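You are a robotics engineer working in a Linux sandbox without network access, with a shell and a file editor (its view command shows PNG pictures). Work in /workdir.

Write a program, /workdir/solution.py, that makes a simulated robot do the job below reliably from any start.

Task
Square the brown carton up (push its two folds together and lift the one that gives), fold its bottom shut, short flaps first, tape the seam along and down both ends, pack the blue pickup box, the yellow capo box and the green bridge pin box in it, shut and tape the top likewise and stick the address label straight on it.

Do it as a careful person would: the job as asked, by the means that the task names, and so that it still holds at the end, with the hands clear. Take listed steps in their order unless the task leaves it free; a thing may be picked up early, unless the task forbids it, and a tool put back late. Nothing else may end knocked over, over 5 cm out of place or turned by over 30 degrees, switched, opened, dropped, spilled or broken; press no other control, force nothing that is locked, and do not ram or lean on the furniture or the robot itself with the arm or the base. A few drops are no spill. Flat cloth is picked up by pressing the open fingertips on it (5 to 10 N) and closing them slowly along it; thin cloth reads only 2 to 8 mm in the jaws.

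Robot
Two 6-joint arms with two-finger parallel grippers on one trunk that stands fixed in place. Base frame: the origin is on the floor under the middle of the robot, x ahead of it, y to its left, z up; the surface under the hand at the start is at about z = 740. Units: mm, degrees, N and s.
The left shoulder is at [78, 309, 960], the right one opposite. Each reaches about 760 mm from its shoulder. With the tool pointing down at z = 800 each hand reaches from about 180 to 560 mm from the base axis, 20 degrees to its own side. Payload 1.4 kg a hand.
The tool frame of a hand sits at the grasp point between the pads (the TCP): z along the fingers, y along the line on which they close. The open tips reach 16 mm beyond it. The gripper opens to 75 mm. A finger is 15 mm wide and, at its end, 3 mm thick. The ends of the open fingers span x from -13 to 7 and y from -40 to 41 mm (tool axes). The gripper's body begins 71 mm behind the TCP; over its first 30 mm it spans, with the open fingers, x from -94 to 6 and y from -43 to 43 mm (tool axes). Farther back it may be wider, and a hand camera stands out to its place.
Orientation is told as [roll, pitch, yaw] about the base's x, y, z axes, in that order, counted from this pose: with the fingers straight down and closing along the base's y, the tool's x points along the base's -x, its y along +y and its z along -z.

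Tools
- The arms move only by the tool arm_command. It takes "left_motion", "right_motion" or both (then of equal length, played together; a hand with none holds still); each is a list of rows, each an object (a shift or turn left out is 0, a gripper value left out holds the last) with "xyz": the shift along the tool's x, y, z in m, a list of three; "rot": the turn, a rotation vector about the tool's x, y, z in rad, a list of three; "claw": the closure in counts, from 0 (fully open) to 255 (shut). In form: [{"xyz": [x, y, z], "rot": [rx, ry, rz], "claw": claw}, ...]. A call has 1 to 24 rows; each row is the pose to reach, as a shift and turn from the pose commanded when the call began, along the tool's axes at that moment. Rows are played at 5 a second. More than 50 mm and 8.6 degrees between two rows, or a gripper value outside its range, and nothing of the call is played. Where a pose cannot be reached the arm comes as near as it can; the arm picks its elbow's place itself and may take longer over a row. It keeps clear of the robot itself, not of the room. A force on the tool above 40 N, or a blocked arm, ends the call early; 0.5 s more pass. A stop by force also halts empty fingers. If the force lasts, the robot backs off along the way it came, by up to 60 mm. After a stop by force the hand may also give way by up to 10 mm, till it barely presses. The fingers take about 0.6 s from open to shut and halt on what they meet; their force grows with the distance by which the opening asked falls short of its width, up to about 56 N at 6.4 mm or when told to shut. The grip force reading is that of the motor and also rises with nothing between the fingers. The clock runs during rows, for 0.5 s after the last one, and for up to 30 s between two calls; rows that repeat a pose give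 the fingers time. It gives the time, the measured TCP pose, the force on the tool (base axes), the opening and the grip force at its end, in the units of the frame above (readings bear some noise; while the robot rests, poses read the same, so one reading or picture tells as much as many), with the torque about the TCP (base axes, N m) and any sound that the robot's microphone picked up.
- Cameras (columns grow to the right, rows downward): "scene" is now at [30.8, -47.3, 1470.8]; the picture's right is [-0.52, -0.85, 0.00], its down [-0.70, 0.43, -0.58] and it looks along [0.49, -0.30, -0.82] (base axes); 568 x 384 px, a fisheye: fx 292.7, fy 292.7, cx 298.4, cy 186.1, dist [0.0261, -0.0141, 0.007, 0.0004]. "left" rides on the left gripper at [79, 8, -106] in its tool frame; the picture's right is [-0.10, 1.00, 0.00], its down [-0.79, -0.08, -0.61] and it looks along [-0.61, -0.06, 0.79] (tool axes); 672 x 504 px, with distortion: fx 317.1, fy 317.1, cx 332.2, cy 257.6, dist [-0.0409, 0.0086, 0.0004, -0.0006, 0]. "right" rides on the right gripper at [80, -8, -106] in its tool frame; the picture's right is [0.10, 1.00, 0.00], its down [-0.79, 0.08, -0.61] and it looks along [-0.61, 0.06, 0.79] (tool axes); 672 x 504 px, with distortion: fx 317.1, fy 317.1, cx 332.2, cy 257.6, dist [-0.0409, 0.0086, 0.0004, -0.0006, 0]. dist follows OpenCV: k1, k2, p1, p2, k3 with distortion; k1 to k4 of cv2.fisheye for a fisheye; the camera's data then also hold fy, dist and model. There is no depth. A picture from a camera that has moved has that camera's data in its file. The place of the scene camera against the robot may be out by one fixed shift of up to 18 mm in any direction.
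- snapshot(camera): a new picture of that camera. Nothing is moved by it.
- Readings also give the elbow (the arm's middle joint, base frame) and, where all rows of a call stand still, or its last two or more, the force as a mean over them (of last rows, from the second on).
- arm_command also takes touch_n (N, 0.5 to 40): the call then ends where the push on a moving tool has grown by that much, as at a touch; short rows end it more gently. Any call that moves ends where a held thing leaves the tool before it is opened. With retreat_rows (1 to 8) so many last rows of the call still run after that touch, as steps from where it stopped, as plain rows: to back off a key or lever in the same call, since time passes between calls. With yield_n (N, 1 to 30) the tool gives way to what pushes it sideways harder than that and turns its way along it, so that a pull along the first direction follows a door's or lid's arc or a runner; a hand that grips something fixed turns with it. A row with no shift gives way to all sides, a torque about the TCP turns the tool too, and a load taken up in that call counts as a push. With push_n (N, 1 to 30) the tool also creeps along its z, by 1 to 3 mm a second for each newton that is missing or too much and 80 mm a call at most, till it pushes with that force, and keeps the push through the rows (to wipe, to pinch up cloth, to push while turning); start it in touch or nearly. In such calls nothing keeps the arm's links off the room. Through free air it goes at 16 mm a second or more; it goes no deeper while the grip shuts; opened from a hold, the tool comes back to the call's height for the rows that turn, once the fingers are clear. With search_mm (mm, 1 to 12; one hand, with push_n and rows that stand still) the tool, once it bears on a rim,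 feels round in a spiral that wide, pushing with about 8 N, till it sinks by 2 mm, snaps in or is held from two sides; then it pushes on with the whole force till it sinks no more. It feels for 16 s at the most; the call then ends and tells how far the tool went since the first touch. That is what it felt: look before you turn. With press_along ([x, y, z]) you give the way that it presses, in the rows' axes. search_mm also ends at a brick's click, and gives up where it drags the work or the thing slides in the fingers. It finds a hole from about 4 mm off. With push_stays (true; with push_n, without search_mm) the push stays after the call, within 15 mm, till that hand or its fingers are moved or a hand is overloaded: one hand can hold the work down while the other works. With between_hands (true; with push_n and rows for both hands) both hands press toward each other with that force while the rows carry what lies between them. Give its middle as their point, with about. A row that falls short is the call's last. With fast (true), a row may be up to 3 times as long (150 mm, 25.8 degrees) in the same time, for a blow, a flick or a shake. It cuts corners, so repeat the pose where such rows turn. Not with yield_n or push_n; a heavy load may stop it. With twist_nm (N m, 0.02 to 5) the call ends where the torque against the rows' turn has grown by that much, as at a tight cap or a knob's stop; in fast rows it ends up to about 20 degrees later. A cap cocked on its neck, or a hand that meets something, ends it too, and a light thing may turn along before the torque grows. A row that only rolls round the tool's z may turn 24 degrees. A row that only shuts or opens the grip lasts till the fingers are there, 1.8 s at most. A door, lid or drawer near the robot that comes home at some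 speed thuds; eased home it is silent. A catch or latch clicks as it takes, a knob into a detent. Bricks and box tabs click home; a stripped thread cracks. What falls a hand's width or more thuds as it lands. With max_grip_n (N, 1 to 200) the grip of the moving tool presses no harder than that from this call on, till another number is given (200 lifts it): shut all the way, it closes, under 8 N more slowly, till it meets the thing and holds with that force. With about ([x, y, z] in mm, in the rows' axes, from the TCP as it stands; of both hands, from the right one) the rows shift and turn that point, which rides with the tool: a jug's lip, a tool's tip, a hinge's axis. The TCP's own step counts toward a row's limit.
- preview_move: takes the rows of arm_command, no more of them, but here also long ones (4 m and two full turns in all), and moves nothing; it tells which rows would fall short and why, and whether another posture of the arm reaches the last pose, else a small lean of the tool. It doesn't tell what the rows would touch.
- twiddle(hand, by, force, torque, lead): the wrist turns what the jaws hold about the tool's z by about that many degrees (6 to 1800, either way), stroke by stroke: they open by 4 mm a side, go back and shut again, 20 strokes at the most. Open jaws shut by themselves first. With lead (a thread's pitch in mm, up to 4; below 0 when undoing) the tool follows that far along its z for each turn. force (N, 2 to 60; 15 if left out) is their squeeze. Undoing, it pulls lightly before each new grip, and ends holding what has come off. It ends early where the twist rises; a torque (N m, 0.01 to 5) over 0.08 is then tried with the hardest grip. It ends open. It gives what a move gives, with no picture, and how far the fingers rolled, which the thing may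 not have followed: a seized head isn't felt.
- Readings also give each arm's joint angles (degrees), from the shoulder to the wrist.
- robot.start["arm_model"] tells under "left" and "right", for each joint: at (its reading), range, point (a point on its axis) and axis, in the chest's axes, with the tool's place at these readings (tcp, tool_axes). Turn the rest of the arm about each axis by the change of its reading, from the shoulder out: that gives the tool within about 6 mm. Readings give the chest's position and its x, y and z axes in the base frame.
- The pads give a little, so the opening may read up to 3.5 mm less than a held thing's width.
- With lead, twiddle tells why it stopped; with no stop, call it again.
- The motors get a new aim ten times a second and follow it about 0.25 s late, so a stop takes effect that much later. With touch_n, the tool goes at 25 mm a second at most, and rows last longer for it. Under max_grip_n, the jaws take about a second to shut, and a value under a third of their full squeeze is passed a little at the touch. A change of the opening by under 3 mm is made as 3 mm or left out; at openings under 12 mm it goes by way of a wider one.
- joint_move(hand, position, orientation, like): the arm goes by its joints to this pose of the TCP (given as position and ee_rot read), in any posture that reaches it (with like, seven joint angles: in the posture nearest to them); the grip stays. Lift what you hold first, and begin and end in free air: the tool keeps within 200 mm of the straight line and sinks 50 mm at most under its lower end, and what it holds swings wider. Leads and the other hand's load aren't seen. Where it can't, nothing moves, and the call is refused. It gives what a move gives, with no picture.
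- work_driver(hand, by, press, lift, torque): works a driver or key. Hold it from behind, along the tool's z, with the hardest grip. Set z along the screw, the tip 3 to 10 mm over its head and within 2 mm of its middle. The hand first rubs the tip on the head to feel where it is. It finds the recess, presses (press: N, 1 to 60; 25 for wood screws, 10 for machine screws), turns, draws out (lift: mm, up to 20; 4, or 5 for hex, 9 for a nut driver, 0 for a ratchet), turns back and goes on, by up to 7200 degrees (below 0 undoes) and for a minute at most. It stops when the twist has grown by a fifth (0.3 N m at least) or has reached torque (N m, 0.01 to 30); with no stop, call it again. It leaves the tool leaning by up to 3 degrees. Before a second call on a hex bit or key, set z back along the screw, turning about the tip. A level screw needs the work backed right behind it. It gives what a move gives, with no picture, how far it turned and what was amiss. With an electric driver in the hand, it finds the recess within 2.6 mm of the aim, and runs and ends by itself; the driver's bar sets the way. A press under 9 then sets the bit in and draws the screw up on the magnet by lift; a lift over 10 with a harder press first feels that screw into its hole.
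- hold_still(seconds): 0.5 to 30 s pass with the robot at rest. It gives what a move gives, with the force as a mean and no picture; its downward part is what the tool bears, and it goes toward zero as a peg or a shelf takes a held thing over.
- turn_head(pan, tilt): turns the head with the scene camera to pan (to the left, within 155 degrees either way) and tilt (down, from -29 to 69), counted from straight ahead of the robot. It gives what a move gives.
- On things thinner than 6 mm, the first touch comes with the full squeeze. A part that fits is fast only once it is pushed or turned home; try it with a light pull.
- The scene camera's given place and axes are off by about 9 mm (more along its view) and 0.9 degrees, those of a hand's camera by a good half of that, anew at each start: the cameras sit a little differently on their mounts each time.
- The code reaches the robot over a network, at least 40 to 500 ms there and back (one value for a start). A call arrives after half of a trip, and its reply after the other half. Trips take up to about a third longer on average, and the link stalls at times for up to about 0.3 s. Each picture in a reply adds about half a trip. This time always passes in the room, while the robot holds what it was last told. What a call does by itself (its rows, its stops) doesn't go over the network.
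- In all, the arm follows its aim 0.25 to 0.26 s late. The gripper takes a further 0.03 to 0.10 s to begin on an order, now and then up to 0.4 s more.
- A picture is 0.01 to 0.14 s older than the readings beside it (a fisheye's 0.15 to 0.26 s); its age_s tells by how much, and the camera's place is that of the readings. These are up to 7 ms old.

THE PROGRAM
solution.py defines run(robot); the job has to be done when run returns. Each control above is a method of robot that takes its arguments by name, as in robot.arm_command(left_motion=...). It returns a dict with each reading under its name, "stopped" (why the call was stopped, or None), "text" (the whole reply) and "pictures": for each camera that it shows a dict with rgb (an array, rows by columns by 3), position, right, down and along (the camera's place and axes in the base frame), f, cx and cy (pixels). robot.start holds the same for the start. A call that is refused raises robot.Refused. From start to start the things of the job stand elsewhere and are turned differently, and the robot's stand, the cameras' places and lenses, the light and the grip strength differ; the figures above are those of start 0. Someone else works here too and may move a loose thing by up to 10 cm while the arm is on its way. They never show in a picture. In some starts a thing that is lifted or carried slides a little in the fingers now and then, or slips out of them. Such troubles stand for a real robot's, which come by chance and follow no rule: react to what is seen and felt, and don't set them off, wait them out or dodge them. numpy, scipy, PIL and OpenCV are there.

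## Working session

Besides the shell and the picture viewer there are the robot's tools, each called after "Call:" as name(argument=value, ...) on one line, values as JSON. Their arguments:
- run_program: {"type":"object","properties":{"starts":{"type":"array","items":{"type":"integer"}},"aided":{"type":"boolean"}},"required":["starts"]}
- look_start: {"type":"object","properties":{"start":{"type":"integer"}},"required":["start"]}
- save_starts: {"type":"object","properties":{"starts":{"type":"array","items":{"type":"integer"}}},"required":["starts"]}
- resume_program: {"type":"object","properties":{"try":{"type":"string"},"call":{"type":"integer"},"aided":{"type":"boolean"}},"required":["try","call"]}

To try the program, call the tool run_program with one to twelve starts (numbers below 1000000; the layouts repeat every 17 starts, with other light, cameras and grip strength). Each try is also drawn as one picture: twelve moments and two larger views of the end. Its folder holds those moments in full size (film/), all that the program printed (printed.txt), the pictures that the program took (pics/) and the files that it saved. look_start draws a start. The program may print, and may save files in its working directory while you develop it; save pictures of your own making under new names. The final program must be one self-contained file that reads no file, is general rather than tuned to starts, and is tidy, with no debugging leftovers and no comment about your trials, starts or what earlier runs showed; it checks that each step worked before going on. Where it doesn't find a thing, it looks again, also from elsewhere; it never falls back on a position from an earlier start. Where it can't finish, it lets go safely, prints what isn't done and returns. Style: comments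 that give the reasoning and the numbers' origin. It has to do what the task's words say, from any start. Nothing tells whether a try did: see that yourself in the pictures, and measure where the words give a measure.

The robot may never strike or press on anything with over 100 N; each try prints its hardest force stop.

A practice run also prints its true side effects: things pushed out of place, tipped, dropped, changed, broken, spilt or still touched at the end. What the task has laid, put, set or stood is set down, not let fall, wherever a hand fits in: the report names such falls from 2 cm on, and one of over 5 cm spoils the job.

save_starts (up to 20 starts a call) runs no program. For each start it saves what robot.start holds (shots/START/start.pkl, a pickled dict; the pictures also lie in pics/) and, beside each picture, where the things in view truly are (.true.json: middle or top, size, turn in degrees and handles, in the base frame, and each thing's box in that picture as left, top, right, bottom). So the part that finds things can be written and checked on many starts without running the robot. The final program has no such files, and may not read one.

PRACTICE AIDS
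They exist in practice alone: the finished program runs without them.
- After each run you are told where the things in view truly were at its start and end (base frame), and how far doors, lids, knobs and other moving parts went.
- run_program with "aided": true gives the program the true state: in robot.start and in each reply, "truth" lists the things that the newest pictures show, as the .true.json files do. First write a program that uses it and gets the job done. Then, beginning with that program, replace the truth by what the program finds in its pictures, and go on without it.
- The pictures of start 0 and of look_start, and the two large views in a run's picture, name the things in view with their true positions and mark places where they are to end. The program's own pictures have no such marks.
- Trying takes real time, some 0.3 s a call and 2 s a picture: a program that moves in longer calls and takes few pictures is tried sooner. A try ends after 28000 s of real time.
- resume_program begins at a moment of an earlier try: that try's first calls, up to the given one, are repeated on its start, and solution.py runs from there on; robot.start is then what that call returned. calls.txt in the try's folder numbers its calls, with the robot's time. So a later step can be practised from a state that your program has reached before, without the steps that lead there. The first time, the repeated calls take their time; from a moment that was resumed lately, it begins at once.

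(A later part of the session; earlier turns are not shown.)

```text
truly, parts that move: brown carton front bottom flap turns from 90 (shut) to 0 (open) degrees: 0 at the start, -3.6 to 90.3 on the way, 90.2 at the end; brown carton left bottom flap turns from 90 (shut) to 0 (open) degrees: 0 at the start, 0 to 167.9 on the way, 89.9 at the end; brown carton back bottom flap turns from 90 (shut) to 0 (open) degrees: 0 at the start, -15 to 90.3 on the way, 90.2 at the end; brown carton left wall turns from 90 (shut) to 0 (open) degrees: 2 at the start, 2 to 135 on the way, 87.4 at the end; brown carton back wall turns from 90 (shut) to 0 (open) degrees: 178 at the start, 45 to 178 on the way, 92.6 at the end; brown carton left top flap turns from 90 (shut) to 0 (open) degrees: 0 at the start, 0 to 0 on the way, 0 at the end; brown carton front top flap turns from 90 (shut) to 0 (open) degrees: 0 at the start, -2.6 to 4.2 on the way, 1.2 at the end; brown carton right bottom flap turns from 90 (shut) to 0 (open) degrees: -0 at the start, -0 to 163.3 on the way, 89.9 at the end
stopped in row 2 (right hand): the force on the tool passed its limit at 40 N (the readings are from after the stop); the commanded pose is now the measured one; letting go and looking again
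stopped in row 13 (right hand): the held thing left the tool; the commanded pose is now the measured one; letting go and looking again
the gun is not where it was; letting go and looking again
the gun is not where it was; letting go and looking again
the gun is not where it was; letting go and looking again
END tape the bottom

start 25: the program ran to its end; ended at 2310 s after 1143 calls; force stops 0; side effects: none; picture: runs/099_start25/film.png
truly, at the start (base frame, mm): blue pickup box middle [277.0, -5.0, 758.0], turned -31.0 degrees; brown carton inside top [279.0, -251.0, 818.0], turned -78.0 degrees; yellow capo box middle [439.0, 60.0, 754.0], turned 36.0 degrees; green bridge pin box middle [404.0, -56.0, 753.0], turned -5.0 degrees; address label middle [569.0, 25.0, 815.0], turned -92.0 degrees; new potentiometer middle [313.0, 317.0, 758.0], turned -90.0 degrees; chrome dome knob middle [260.0, 310.0, 749.0], turned -90.0 degrees; bare single coil middle [372.0, 295.0, 749.0], turned -90.0 degrees; knurled brass nut middle [206.0, 300.0, 756.0], turned -90.0 degrees; new potentiometer middle [313.0, 249.0, 758.0], turned -90.0 degrees; chrome dome knob middle [260.0, 250.0, 749.0], turned -90.0 degrees; bare single coil middle [430.0, 295.0, 749.0], turned -90.0 degrees; knurled brass nut middle [206.0, 250.0, 756.0], turned -90.0 degrees; nut rail middle [206.0, 250.0, 747.0], turned -90.0 degrees; brown carton left wall middle [316.0, -208.0, 748.0], turned to 2.0 degrees (shut 90.0, open 0.0); brown carton left bottom flap middle [232.0, -225.0, 748.0], turned to 0.0 degrees (shut 90.0, open 0.0)
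truly, at the end (base frame, mm): brown carton middle [482.0, -244.0, 792.0], turned -69.0 degrees; address label middle [407.0, -275.0, 845.0], turned -161.0 degrees; brown carton back top flap middle [377.0, -291.0, 843.0], turned to 90.0 degrees (shut 90.0, open 0.0); brown carton right top flap middle [436.0, -344.0, 839.0], turned to 90.3 degrees (shut 90.0, open 0.0); brown carton back wall middle [341.0, -305.0, 792.0], turned to 92.6 degrees (shut 90.0, open 0.0); brown carton front top flap middle [446.0, -257.0, 843.0], turned to 90.0 degrees (shut 90.0, open 0.0); brown carton left top flap middle [387.0, -205.0, 837.0], turned to 93.2 degrees (shut 90.0, open 0.0); brown carton right wall middle [451.0, -379.0, 792.0], turned to 87.4 degrees (shut 90.0, open 0.0); brown carton left wall middle [371.0, -170.0, 792.0], turned to 87.4 degrees (shut 90.0, open 0.0); new potentiometer middle [313.0, 181.0, 758.0], turned -90.0 degrees; chrome dome knob middle [260.0, 190.0, 749.0], turned -90.0 degrees; cream coil cover middle [372.0, 180.0, 749.0], turned -90.0 degrees; knurled brass nut middle [206.0, 200.0, 756.0], turned -90.0 degrees; new potentiometer middle [313.0, 249.0, 758.0], turned -90.0 degrees; chrome dome knob middle [260.0, 250.0, 749.0], turned -90.0 degrees; knurled brass nut middle [206.0, 250.0, 756.0], turned -90.0 degrees
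truly, parts that move: brown carton left wall turns from 90 (shut) to 0 (open) degrees: 2 at the start, 2 to 135 on the way, 87.4 at the end; brown carton left bottom flap turns from 90 (shut) to 0 (open) degrees: 0 at the start, 0 to 164.8 on the way, 89.7 at the end; brown carton back bottom flap turns from 90 (shut) to 0 (open) degrees: 0 at the start, -12.2 to 90.3 on the way, 90 at the end; brown carton back wall turns from 90 (shut) to 0 (open) degrees: 178 at the start, 45 to 178 on the way, 92.6 at the end; brown carton front bottom flap turns from 90 (shut) to 0 (open) degrees: 0 at the start, -3.2 to 90.5 on the way, 90 at the end; brown carton left top flap turns from 90 (shut) to 0 (open) degrees: 0 at the start, -1.4 to 166.5 on the way, 93.2 at the end; brown carton front top flap turns from 90 (shut) to 0 (open) degrees: 0 at the start, -4 to 90.4 on the way, 90 at the end; brown carton back top flap turns from 90 (shut) to 0 (open) degrees: 0 at the start, -1.4 to 90.3 on the way, 90 at the end
END None

start 26: the program ran to its end; ended at 1315 s after 668 calls; force stops 2, the hardest at 40 N; side effects: none; picture: runs/099_start26/film.png
truly, at the start (base frame, mm): brown carton middle [299.0, -197.0, 742.0], turned -92.0 degrees; blue pickup box middle [211.0, -10.0, 758.0], turned 137.0 degrees; brown carton inside top [254.0, -196.0, 818.0], turned -92.0 degrees; yellow capo box middle [297.0, 115.0, 754.0], turned -56.0 degrees; green bridge pin box middle [393.0, 60.0, 753.0], turned -94.0 degrees; address label middle [541.0, 80.0, 815.0], turned -86.0 degrees; new potentiometer middle [313.0, 231.0, 758.0], turned -90.0 degrees; cream coil cover middle [372.0, 230.0, 749.0], turned -90.0 degrees; chrome dome knob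 middle [260.0, 240.0, 749.0], turned -90.0 degrees; cream coil cover middle [430.0, 230.0, 749.0], turned -90.0 degrees; brown carton back wall middle [294.0, -347.0, 751.0], turned to 178.0 degrees (shut 90.0, open 0.0); brown carton left wall middle [300.0, -162.0, 748.0], turned to 2.0 degrees (shut 90.0, open 0.0); brown carton back bottom flap middle [206.0, -344.0, 751.0], turned to 0.0 degrees (shut 90.0, open 0.0); brown carton back top flap middle [383.0, -349.0, 751.0], turned to 0.0 degrees (shut 90.0, open 0.0); brown carton front bottom flap middle [210.0, -194.0, 742.0], turned to 0.0 degrees (shut 90.0, open 0.0); brown carton front top flap middle [388.0, -199.0, 742.0], turned to 0.0 degrees (shut 90.0, open 0.0)
truly, at the end (base frame, mm): brown carton middle [435.0, -214.0, 792.0], turned -83.0 degrees; brown carton inside top [359.0, -224.0, 748.0], turned -83.0 degrees; yellow capo box middle [375.0, -226.0, 761.0], turned 96.0 degrees; green bridge pin box middle [393.0, 60.0, 753.0], turned -94.0 degrees; address label middle [541.0, 80.0, 815.0], turned -86.0 degrees; brown carton right top flap middle [373.0, -337.0, 877.0], turned to 1.5 degrees (shut 90.0, open 0.0); brown carton back top flap middle [284.0, -240.0, 881.0], turned to 0.3 degrees (shut 90.0, open 0.0); brown carton front top flap middle [435.0, -215.0, 881.0], turned to 0.7 degrees (shut 90.0, open 0.0); brown carton right wall middle [373.0, -338.0, 792.0], turned to 87.4 degrees (shut 90.0, open 0.0); brown carton back wall middle [284.0, -240.0, 792.0], turned to 92.6 degrees (shut 90.0, open 0.0); brown carton left top flap middle [345.0, -117.0, 877.0], turned to 1.5 degrees (shut 90.0, open 0.0); brown carton right bottom flap middle [367.0, -301.0, 746.0], turned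 to 89.9 degrees (shut 90.0, open 0.0); new potentiometer middle [313.0, 231.0, 758.0], turned -90.0 degrees; chrome dome knob middle [260.0, 240.0, 749.0], turned -90.0 degrees; brown carton front bottom flap middle [397.0, -219.0, 742.0], turned to 90.2 degrees (shut 90.0, open 0.0); knurled brass nut middle [206.0, 250.0, 756.0], turned -90.0 degrees
truly, parts that move: brown carton back wall turns from 90 (shut) to 0 (open) degrees: 178 at the start, 45 to 178 on the way, 92.6 at the end; brown carton left wall turns from 90 (shut) to 0 (open) degrees: 2 at the start, 2 to 135 on the way, 87.4 at the end; brown carton back bottom flap turns from 90 (shut) to 0 (open) degrees: 0 at the start, -15 to 90.3 on the way, 90 at the end; brown carton back top flap turns from 90 (shut) to 0 (open) degrees: 0 at the start, -0.1 to 4.1 on the way, 0.3 at the end; brown carton front bottom flap turns from 90 (shut) to 0 (open) degrees: 0 at the start, -1.7 to 90.3 on the way, 90.2 at the end; brown carton front top flap turns from 90 (shut) to 0 (open) degrees: 0 at the start, -2.9 to 1.9 on the way, 0.7 at the end; brown carton left top flap turns from 90 (shut) to 0 (open) degrees: 0 at the start, 0 to 1.5 on the way, 1.5 at the end; brown carton left bottom flap turns from 90 (shut) to 0 (open) degrees: 0 at the start, 0 to 164.2 on the way, 89.9 at the end
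stopped in row 3 (right hand): the force on the tool passed its limit at 40 N (the readings are from after the stop); the commanded pose is now the measured one; letting go and looking again
stopped in row 3 (right hand): the force on the tool passed its limit at 40 N (the readings are from after the stop); the commanded pose is now the measured one; letting go and looking again
the right arm cannot reach; letting go and looking again
the right arm cannot reach; letting go and looking again
the right arm cannot reach; letting go and looking again
the right arm cannot reach; letting go and looking again
END pack the green bridge pin box

start 27: the program ran to its end; ended at 1139 s after 628 calls; force stops 0; side effects: none; picture: runs/099_start27/film.png
truly, at the start (base frame, mm): brown carton middle [533.0, -158.0, 742.0], turned -113.0 degrees; blue pickup box middle [406.0, 75.0, 758.0], turned -62.0 degrees; brown carton inside top [492.0, -140.0, 818.0], turned -113.0 degrees; yellow capo box middle [536.0, 53.0, 754.0], turned 124.0 degrees; green bridge pin box middle [639.0, 43.0, 753.0], turned 71.0 degrees; address label middle [728.0, 29.0, 815.0], turned -95.0 degrees; brown carton back bottom flap middle [393.0, -261.0, 751.0], turned to 0.0 degrees (shut 90.0, open 0.0); brown carton front bottom flap middle [451.0, -123.0, 742.0], turned to 0.0 degrees (shut 90.0, open 0.0); brown carton back wall middle [475.0, -296.0, 751.0], turned to 178.0 degrees (shut 90.0, open 0.0); brown carton left bottom flap middle [469.0, -92.0, 748.0], turned to 0.0 degrees (shut 90.0, open 0.0); knurled brass nut middle [406.0, 300.0, 756.0], turned -90.0 degrees; brown carton left wall middle [547.0, -125.0, 748.0], turned to 2.0 degrees (shut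 90.0, open 0.0); chrome dome knob middle [460.0, 310.0, 749.0], turned -90.0 degrees; knurled brass nut middle [406.0, 250.0, 756.0], turned -90.0 degrees; nut rail middle [406.0, 250.0, 747.0], turned -90.0 degrees; brown carton back top flap middle [557.0, -330.0, 751.0], turned to 0.0 degrees (shut 90.0, open 0.0)
truly, at the end (base frame, mm): brown carton middle [561.0, -197.0, 792.0], turned -78.0 degrees; blue pickup box middle [438.0, -226.0, 765.0], turned 102.0 degrees; yellow capo box middle [504.0, -211.0, 761.0], turned 102.0 degrees; green bridge pin box middle [665.0, 36.0, 753.0], turned 44.0 degrees; address label middle [728.0, 29.0, 815.0], turned -95.0 degrees; brown carton back top flap middle [411.0, -229.0, 881.0], turned to 0.7 degrees (shut 90.0, open 0.0); brown carton right top flap middle [509.0, -321.0, 877.0], turned to 1.4 degrees (shut 90.0, open 0.0); brown carton back wall middle [410.0, -229.0, 792.0], turned to 90.0 degrees (shut 90.0, open 0.0); brown carton right wall middle [509.0, -322.0, 792.0], turned to 90.0 degrees (shut 90.0, open 0.0); knurled brass nut middle [406.0, 200.0, 756.0], turned -90.0 degrees; brown carton left top flap middle [462.0, -105.0, 877.0], turned to 1.5 degrees (shut 90.0, open 0.0); brown carton front top flap middle [560.0, -197.0, 881.0], turned to 0.6 degrees (shut 90.0, open 0.0); knurled brass nut middle [406.0, 250.0, 756.0], turned -90.0 degrees; brown carton back bottom flap middle [448.0, -221.0, 742.0], turned to 90.1 degrees (shut 90.0, open 0.0); nut rail middle [406.0, 250.0, 747.0], turned -90.0 degrees; brown carton right bottom flap middle [501.0, -285.0, 746.0], turned to 89.9 degrees (shut 90.0, open 0.0)
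truly, parts that move: brown carton back bottom flap turns from 90 (shut) to 0 (open) degrees: 0 at the start, -14.8 to 90.4 on the way, 90.1 at the end; brown carton front bottom flap turns from 90 (shut) to 0 (open) degrees: 0 at the start, -2.6 to 90.4 on the way, 90.2 at the end; brown carton back wall turns from 90 (shut) to 0 (open) degrees: 178 at the start, 45 to 178 on the way, 90 at the end; brown carton left bottom flap turns from 90 (shut) to 0 (open) degrees: 0 at the start, 0 to 163.8 on the way, 89.9 at the end; brown carton left wall turns from 90 (shut) to 0 (open) degrees: 2 at the start, 2 to 135 on the way, 90 at the end; brown carton back top flap turns from 90 (shut) to 0 (open) degrees: 0 at the start, -0.2 to 4.3 on the way, 0.7 at the end; brown carton right bottom flap turns from 90 (shut) to 0 (open) degrees: -0 at the start, -0 to 163.3 on the way, 89.9 at the end; brown carton right wall turns from 90 (shut) to 0 (open) degrees: 2 at the start, 2 to 135 on the way, 90 at the end
stopped in row 21 (left hand): the arm was blocked; the commanded pose is now the measured one; letting go and looking again
the left hand has no proper hold of the green bridge pin box; letting go and looking again
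no way to move the green bridge pin box; letting go and looking again
no way to move the green bridge pin box; letting go and looking again
no way to move the green bridge pin box; letting go and looking again
END pack the green bridge pin box

start 30: the program did not end by itself; ended at 73 s after 42 calls; force stops 0; side effects: none; picture: runs/099_start30/film.png
truly, at the start (base frame, mm): brown carton middle [409.0, -154.0, 742.0], turned -91.0 degrees; blue pickup box middle [358.0, 119.0, 758.0], turned 36.0 degrees; brown carton inside top [365.0, -153.0, 818.0], turned -91.0 degrees; yellow capo box middle [583.0, -2.0, 754.0], turned -87.0 degrees; green bridge pin box middle [501.0, 22.0, 753.0], turned -139.0 degrees; address label middle [693.0, 100.0, 815.0], turned -56.0 degrees; brown carton left bottom flap middle [325.0, -117.0, 748.0], turned to 0.0 degrees (shut 90.0, open 0.0); brown carton front bottom flap middle [320.0, -152.0, 742.0], turned to 0.0 degrees (shut 90.0, open 0.0); brown carton left wall middle [410.0, -119.0, 748.0], turned to 2.0 degrees (shut 90.0, open 0.0); brown carton back bottom flap middle [317.0, -302.0, 751.0], turned to 0.0 degrees (shut 90.0, open 0.0); brown carton back wall middle [406.0, -304.0, 751.0], turned to 178.0 degrees (shut 90.0, open 0.0); brown carton left top flap middle [495.0, -121.0, 748.0], turned to 0.0 degrees (shut 90.0, open 0.0); brown carton front top flap middle [498.0, -156.0, 742.0], turned to 0.0 degrees (shut 90.0, open 0.0); knurled brass nut middle [356.0, 300.0, 756.0], turned -90.0 degrees; chrome dome knob middle [410.0, 290.0, 749.0], turned -90.0 degrees; brown carton back top flap middle [495.0, -306.0, 751.0], turned to 0.0 degrees (shut 90.0, open 0.0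)
truly, at the end (base frame, mm): brown carton middle [409.0, -154.0, 742.0], turned -91.0 degrees; blue pickup box middle [358.0, 119.0, 758.0], turned 36.0 degrees; brown carton inside top [365.0, -153.0, 818.0], turned -91.0 degrees; yellow capo box middle [583.0, -2.0, 754.0], turned -87.0 degrees; green bridge pin box middle [501.0, 22.0, 753.0], turned -139.0 degrees; address label middle [693.0, 100.0, 815.0], turned -56.0 degrees; bass side tuner middle [382.0, -700.0, 766.0], turned -90.0 degrees; nut rail middle [356.0, 350.0, 747.0], turned -90.0 degrees; brown carton back bottom flap middle [317.0, -302.0, 751.0], turned to 0.0 degrees (shut 90.0, open 0.0); chrome dome knob middle [410.0, 410.0, 749.0], turned -90.0 degrees; bass side tuner middle [382.0, -755.0, 766.0], turned -90.0 degrees; chrome dome knob middle [410.0, 350.0, 749.0], turned -90.0 degrees; treble side tuner middle [455.0, -700.0, 766.0], turned -90.0 degrees; bass side tuner middle [382.0, -810.0, 766.0], turned -90.0 degrees; tuner block middle [418.0, -757.0, 756.0], turned -90.0 degrees; new potentiometer middle [463.0, 417.0, 758.0], turned -90.0 degrees
truly, parts that move: brown carton left bottom flap turns from 90 (shut) to 0 (open) degrees: 0 at the start, 0 to 0 on the way, 0 at the end; brown carton front bottom flap turns from 90 (shut) to 0 (open) degrees: 0 at the start, 0 to 0 on the way, 0 at the end; brown carton left wall turns from 90 (shut) to 0 (open) degrees: 2 at the start, 2 to 2 on the way, 2 at the end; brown carton back bottom flap turns from 90 (shut) to 0 (open) degrees: 0 at the start, 0 to 0 on the way, 0 at the end; brown carton back wall turns from 90 (shut) to 0 (open) degrees: 178 at the start, 178 to 178 on the way, 178 at the end; brown carton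 left top flap turns from 90 (shut) to 0 (open) degrees: 0 at the start, 0 to 0 on the way, 0 at the end; brown carton front top flap turns from 90 (shut) to 0 (open) degrees: 0 at the start, 0 to 0 on the way, 0 at the end; brown carton back top flap turns from 90 (shut) to 0 (open) degrees: 0 at the start, 0 to 0 on the way, 0 at the end

start 31: the program ran to its end; ended at 1615 s after 976 calls; force stops 0; side effects: none; picture: runs/099_start31/film.png
truly, at the start (base frame, mm): brown carton middle [361.0, -184.0, 742.0], turned -90.0 degrees; blue pickup box middle [295.0, 3.0, 758.0], turned -89.0 degrees; brown carton inside top [316.0, -184.0, 818.0], turned -90.0 degrees; yellow capo box middle [406.0, 24.0, 754.0], turned 98.0 degrees; green bridge pin box middle [549.0, 9.0, 753.0], turned 3.0 degrees; address label middle [658.0, 91.0, 815.0], turned -104.0 degrees; knurled brass nut middle [306.0, 350.0, 756.0], turned -90.0 degrees; brown carton left bottom flap middle [276.0, -149.0, 748.0], turned to 0.0 degrees (shut 90.0, open 0.0); chrome dome knob middle [360.0, 360.0, 749.0], turned -90.0 degrees; brown carton front bottom flap middle [272.0, -184.0, 742.0], turned to 0.0 degrees (shut 90.0, open 0.0); knurled brass nut middle [306.0, 300.0, 756.0], turned -90.0 degrees; brown carton left wall middle [360.0, -149.0, 748.0], turned to 2.0 degrees (shut 90.0, open 0.0); nut rail middle [306.0, 300.0, 747.0], turned -90.0 degrees; new potentiometer middle [413.0, 367.0, 758.0], turned -90.0 degrees; chrome dome knob middle [360.0, 300.0, 749.0], turned -90.0 degrees; knurled brass nut middle [306.0, 250.0, 756.0], turned -90.0 degrees
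truly, at the end (base frame, mm): brown carton middle [490.0, -182.0, 792.0], turned -59.0 degrees; address label middle [426.0, -224.0, 845.0], turned -150.0 degrees; brown carton back top flap middle [394.0, -247.0, 843.0], turned to 90.0 degrees (shut 90.0, open 0.0); brown carton back wall middle [361.0, -267.0, 792.0], turned to 92.4 degrees (shut 90.0, open 0.0); brown carton right top flap middle [462.0, -288.0, 839.0], turned to 89.7 degrees (shut 90.0, open 0.0); brown carton left top flap middle [389.0, -161.0, 839.0], turned to 90.9 degrees (shut 90.0, open 0.0); brown carton front top flap middle [457.0, -202.0, 843.0], turned to 90.0 degrees (shut 90.0, open 0.0); brown carton right wall middle [483.0, -320.0, 792.0], turned to 87.6 degrees (shut 90.0, open 0.0); brown carton back bottom flap middle [394.0, -247.0, 742.0], turned to 90.0 degrees (shut 90.0, open 0.0); knurled brass nut middle [306.0, 250.0, 756.0], turned -90.0 degrees; brown carton left wall middle [368.0, -129.0, 792.0], turned to 87.6 degrees (shut 90.0, open 0.0); chrome dome knob middle [360.0, 240.0, 749.0], turned -90.0 degrees; knurled brass nut middle [306.0, 300.0, 756.0], turned -90.0 degrees; new potentiometer middle [413.0, 231.0, 758.0], turned -90.0 degrees; nut rail middle [306.0, 300.0, 747.0], turned -90.0 degrees; chrome dome knob middle [360.0, 300.0, 749.0], turned -90.0 degrees
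truly, parts that move: brown carton left bottom flap turns from 90 (shut) to 0 (open) degrees: 0 at the start, 0 to 166.7 on the way, 89.7 at the end; brown carton front bottom flap turns from 90 (shut) to 0 (open) degrees: 0 at the start, -1.7 to 90.3 on the way, 89.9 at the end; brown carton left wall turns from 90 (shut) to 0 (open) degrees: 2 at the start, 2 to 135 on the way, 87.6 at the end; brown carton back bottom flap turns from 90 (shut) to 0 (open) degrees: 0 at the start, -13.6 to 90 on the way, 90 at the end; brown carton back wall turns from 90 (shut) to 0 (open) degrees: 178 at the start, 45 to 178 on the way, 92.4 at the end; brown carton left top flap turns from 90 (shut) to 0 (open) degrees: 0 at the start, -3.3 to 165.9 on the way, 90.9 at the end; brown carton front top flap turns from 90 (shut) to 0 (open) degrees: 0 at the start, -3.1 to 90.1 on the way, 90 at the end; brown carton back top flap turns from 90 (shut) to 0 (open) degrees: 0 at the start, -0.4 to 90.4 on the way, 90 at the end
the left arm cannot reach; letting go and looking again
END None

start 32: the program ran to its end; ended at 1635 s after 939 calls; force stops 0; side effects: none; picture: runs/099_start32/film.png
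truly, at the start (base frame, mm): brown carton middle [468.0, -122.0, 742.0], turned -87.0 degrees; blue pickup box middle [350.0, 36.0, 758.0], turned -111.0 degrees; brown carton inside top [424.0, -124.0, 818.0], turned -87.0 degrees; yellow capo box middle [468.0, 64.0, 754.0], turned 122.0 degrees; green bridge pin box middle [558.0, 87.0, 753.0], turned -106.0 degrees; address label middle [715.0, 46.0, 815.0], turned -61.0 degrees; brown carton front bottom flap middle [379.0, -126.0, 742.0], turned to 0.0 degrees (shut 90.0, open 0.0); brown carton left bottom flap middle [382.0, -91.0, 748.0], turned to 0.0 degrees (shut 90.0, open 0.0); brown carton back bottom flap middle [386.0, -276.0, 751.0], turned to 0.0 degrees (shut 90.0, open 0.0); brown carton left wall middle [466.0, -87.0, 748.0], turned to 2.0 degrees (shut 90.0, open 0.0); brown carton back wall middle [475.0, -272.0, 751.0], turned to 178.0 degrees (shut 90.0, open 0.0); knurled brass nut middle [356.0, 350.0, 756.0], turned -90.0 degrees; brown carton left top flap middle [551.0, -83.0, 748.0], turned to 0.0 degrees (shut 90.0, open 0.0); brown carton front top flap middle [557.0, -118.0, 742.0], turned to 0.0 degrees (shut 90.0, open 0.0); knurled brass nut middle [356.0, 300.0, 756.0], turned -90.0 degrees; chrome dome knob middle [410.0, 360.0, 749.0], turned -90.0 degrees
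truly, at the end (base frame, mm): brown carton middle [490.0, -179.0, 792.0], turned -58.0 degrees; address label middle [427.0, -223.0, 845.0], turned -152.0 degrees; brown carton back top flap middle [396.0, -245.0, 843.0], turned to 90.1 degrees (shut 90.0, open 0.0); brown carton back wall middle [363.0, -265.0, 792.0], turned to 92.6 degrees (shut 90.0, open 0.0); brown carton right top flap middle [464.0, -286.0, 839.0], turned to 89.8 degrees (shut 90.0, open 0.0); brown carton left top flap middle [389.0, -159.0, 838.0], turned to 91.9 degrees (shut 90.0, open 0.0); brown carton front top flap middle [458.0, -199.0, 843.0], turned to 90.1 degrees (shut 90.0, open 0.0); brown carton right wall middle [486.0, -317.0, 792.0], turned to 87.4 degrees (shut 90.0, open 0.0); brown carton back bottom flap middle [396.0, -245.0, 742.0], turned to 90.0 degrees (shut 90.0, open 0.0); brown carton left wall middle [368.0, -127.0, 792.0], turned to 87.4 degrees (shut 90.0, open 0.0); knurled brass nut middle [356.0, 250.0, 756.0], turned -90.0 degrees; chrome dome knob middle [410.0, 240.0, 749.0], turned -90.0 degrees; knurled brass nut middle [356.0, 300.0, 756.0], turned -90.0 degrees; nut rail middle [356.0, 300.0, 747.0], turned -90.0 degrees; new potentiometer middle [463.0, 231.0, 758.0], turned -90.0 degrees; chrome dome knob middle [410.0, 300.0, 749.0], turned -90.0 degrees
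truly, parts that move: brown carton front bottom flap turns from 90 (shut) to 0 (open) degrees: 0 at the start, -1.7 to 90.3 on the way, 89.9 at the end; brown carton left bottom flap turns from 90 (shut) to 0 (open) degrees: 0 at the start, 0 to 167.1 on the way, 89.7 at the end; brown carton back bottom flap turns from 90 (shut) to 0 (open) degrees: 0 at the start, -15.4 to 90.2 on the way, 90 at the end; brown carton left wall turns from 90 (shut) to 0 (open) degrees: 2 at the start, 2 to 135 on the way, 87.4 at the end; brown carton back wall turns from 90 (shut) to 0 (open) degrees: 178 at the start, 45 to 178 on the way, 92.6 at the end; brown carton left top flap turns from 90 (shut) to 0 (open) degrees: 0 at the start, -3.1 to 166 on the way, 91.9 at the end; brown carton front top flap turns from 90 (shut) to 0 (open) degrees: 0 at the start, -5.2 to 90.4 on the way, 90.1 at the end; brown carton back top flap turns from 90 (shut) to 0 (open) degrees: 0 at the start, -0.5 to 90.4 on the way, 90.1 at the end
END None
```

```bash
cd /workdir; wc -l src/*.py; ls runs | tail -20; free -m
```

```text
   376 src/a_core.py
   289 src/b_view.py
   181 src/c_plan.py
   165 src/c_sight.py
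    99 src/d_carton.py
    57 src/d_gun.py
   221 src/d_things.py
   220 src/e_bench.py
   404 src/f_carton.py
   294 src/g_tape.py
   280 src/h_pack.py
   150 src/i_run.py
  2736 total
095_start3
095_start7
095_start8
095_start9
096_start9
097_start1
098_start10
098_start7
099_start18
099_start19
099_start21
099_start22
099_start23
099_start24
099_start25
099_start26
099_start27
099_start30
099_start31
099_start32
               total        used        free      shared  buff/cache   available
Mem:            3984         371        2913          13         944        3612
Swap:              0           0           0
```

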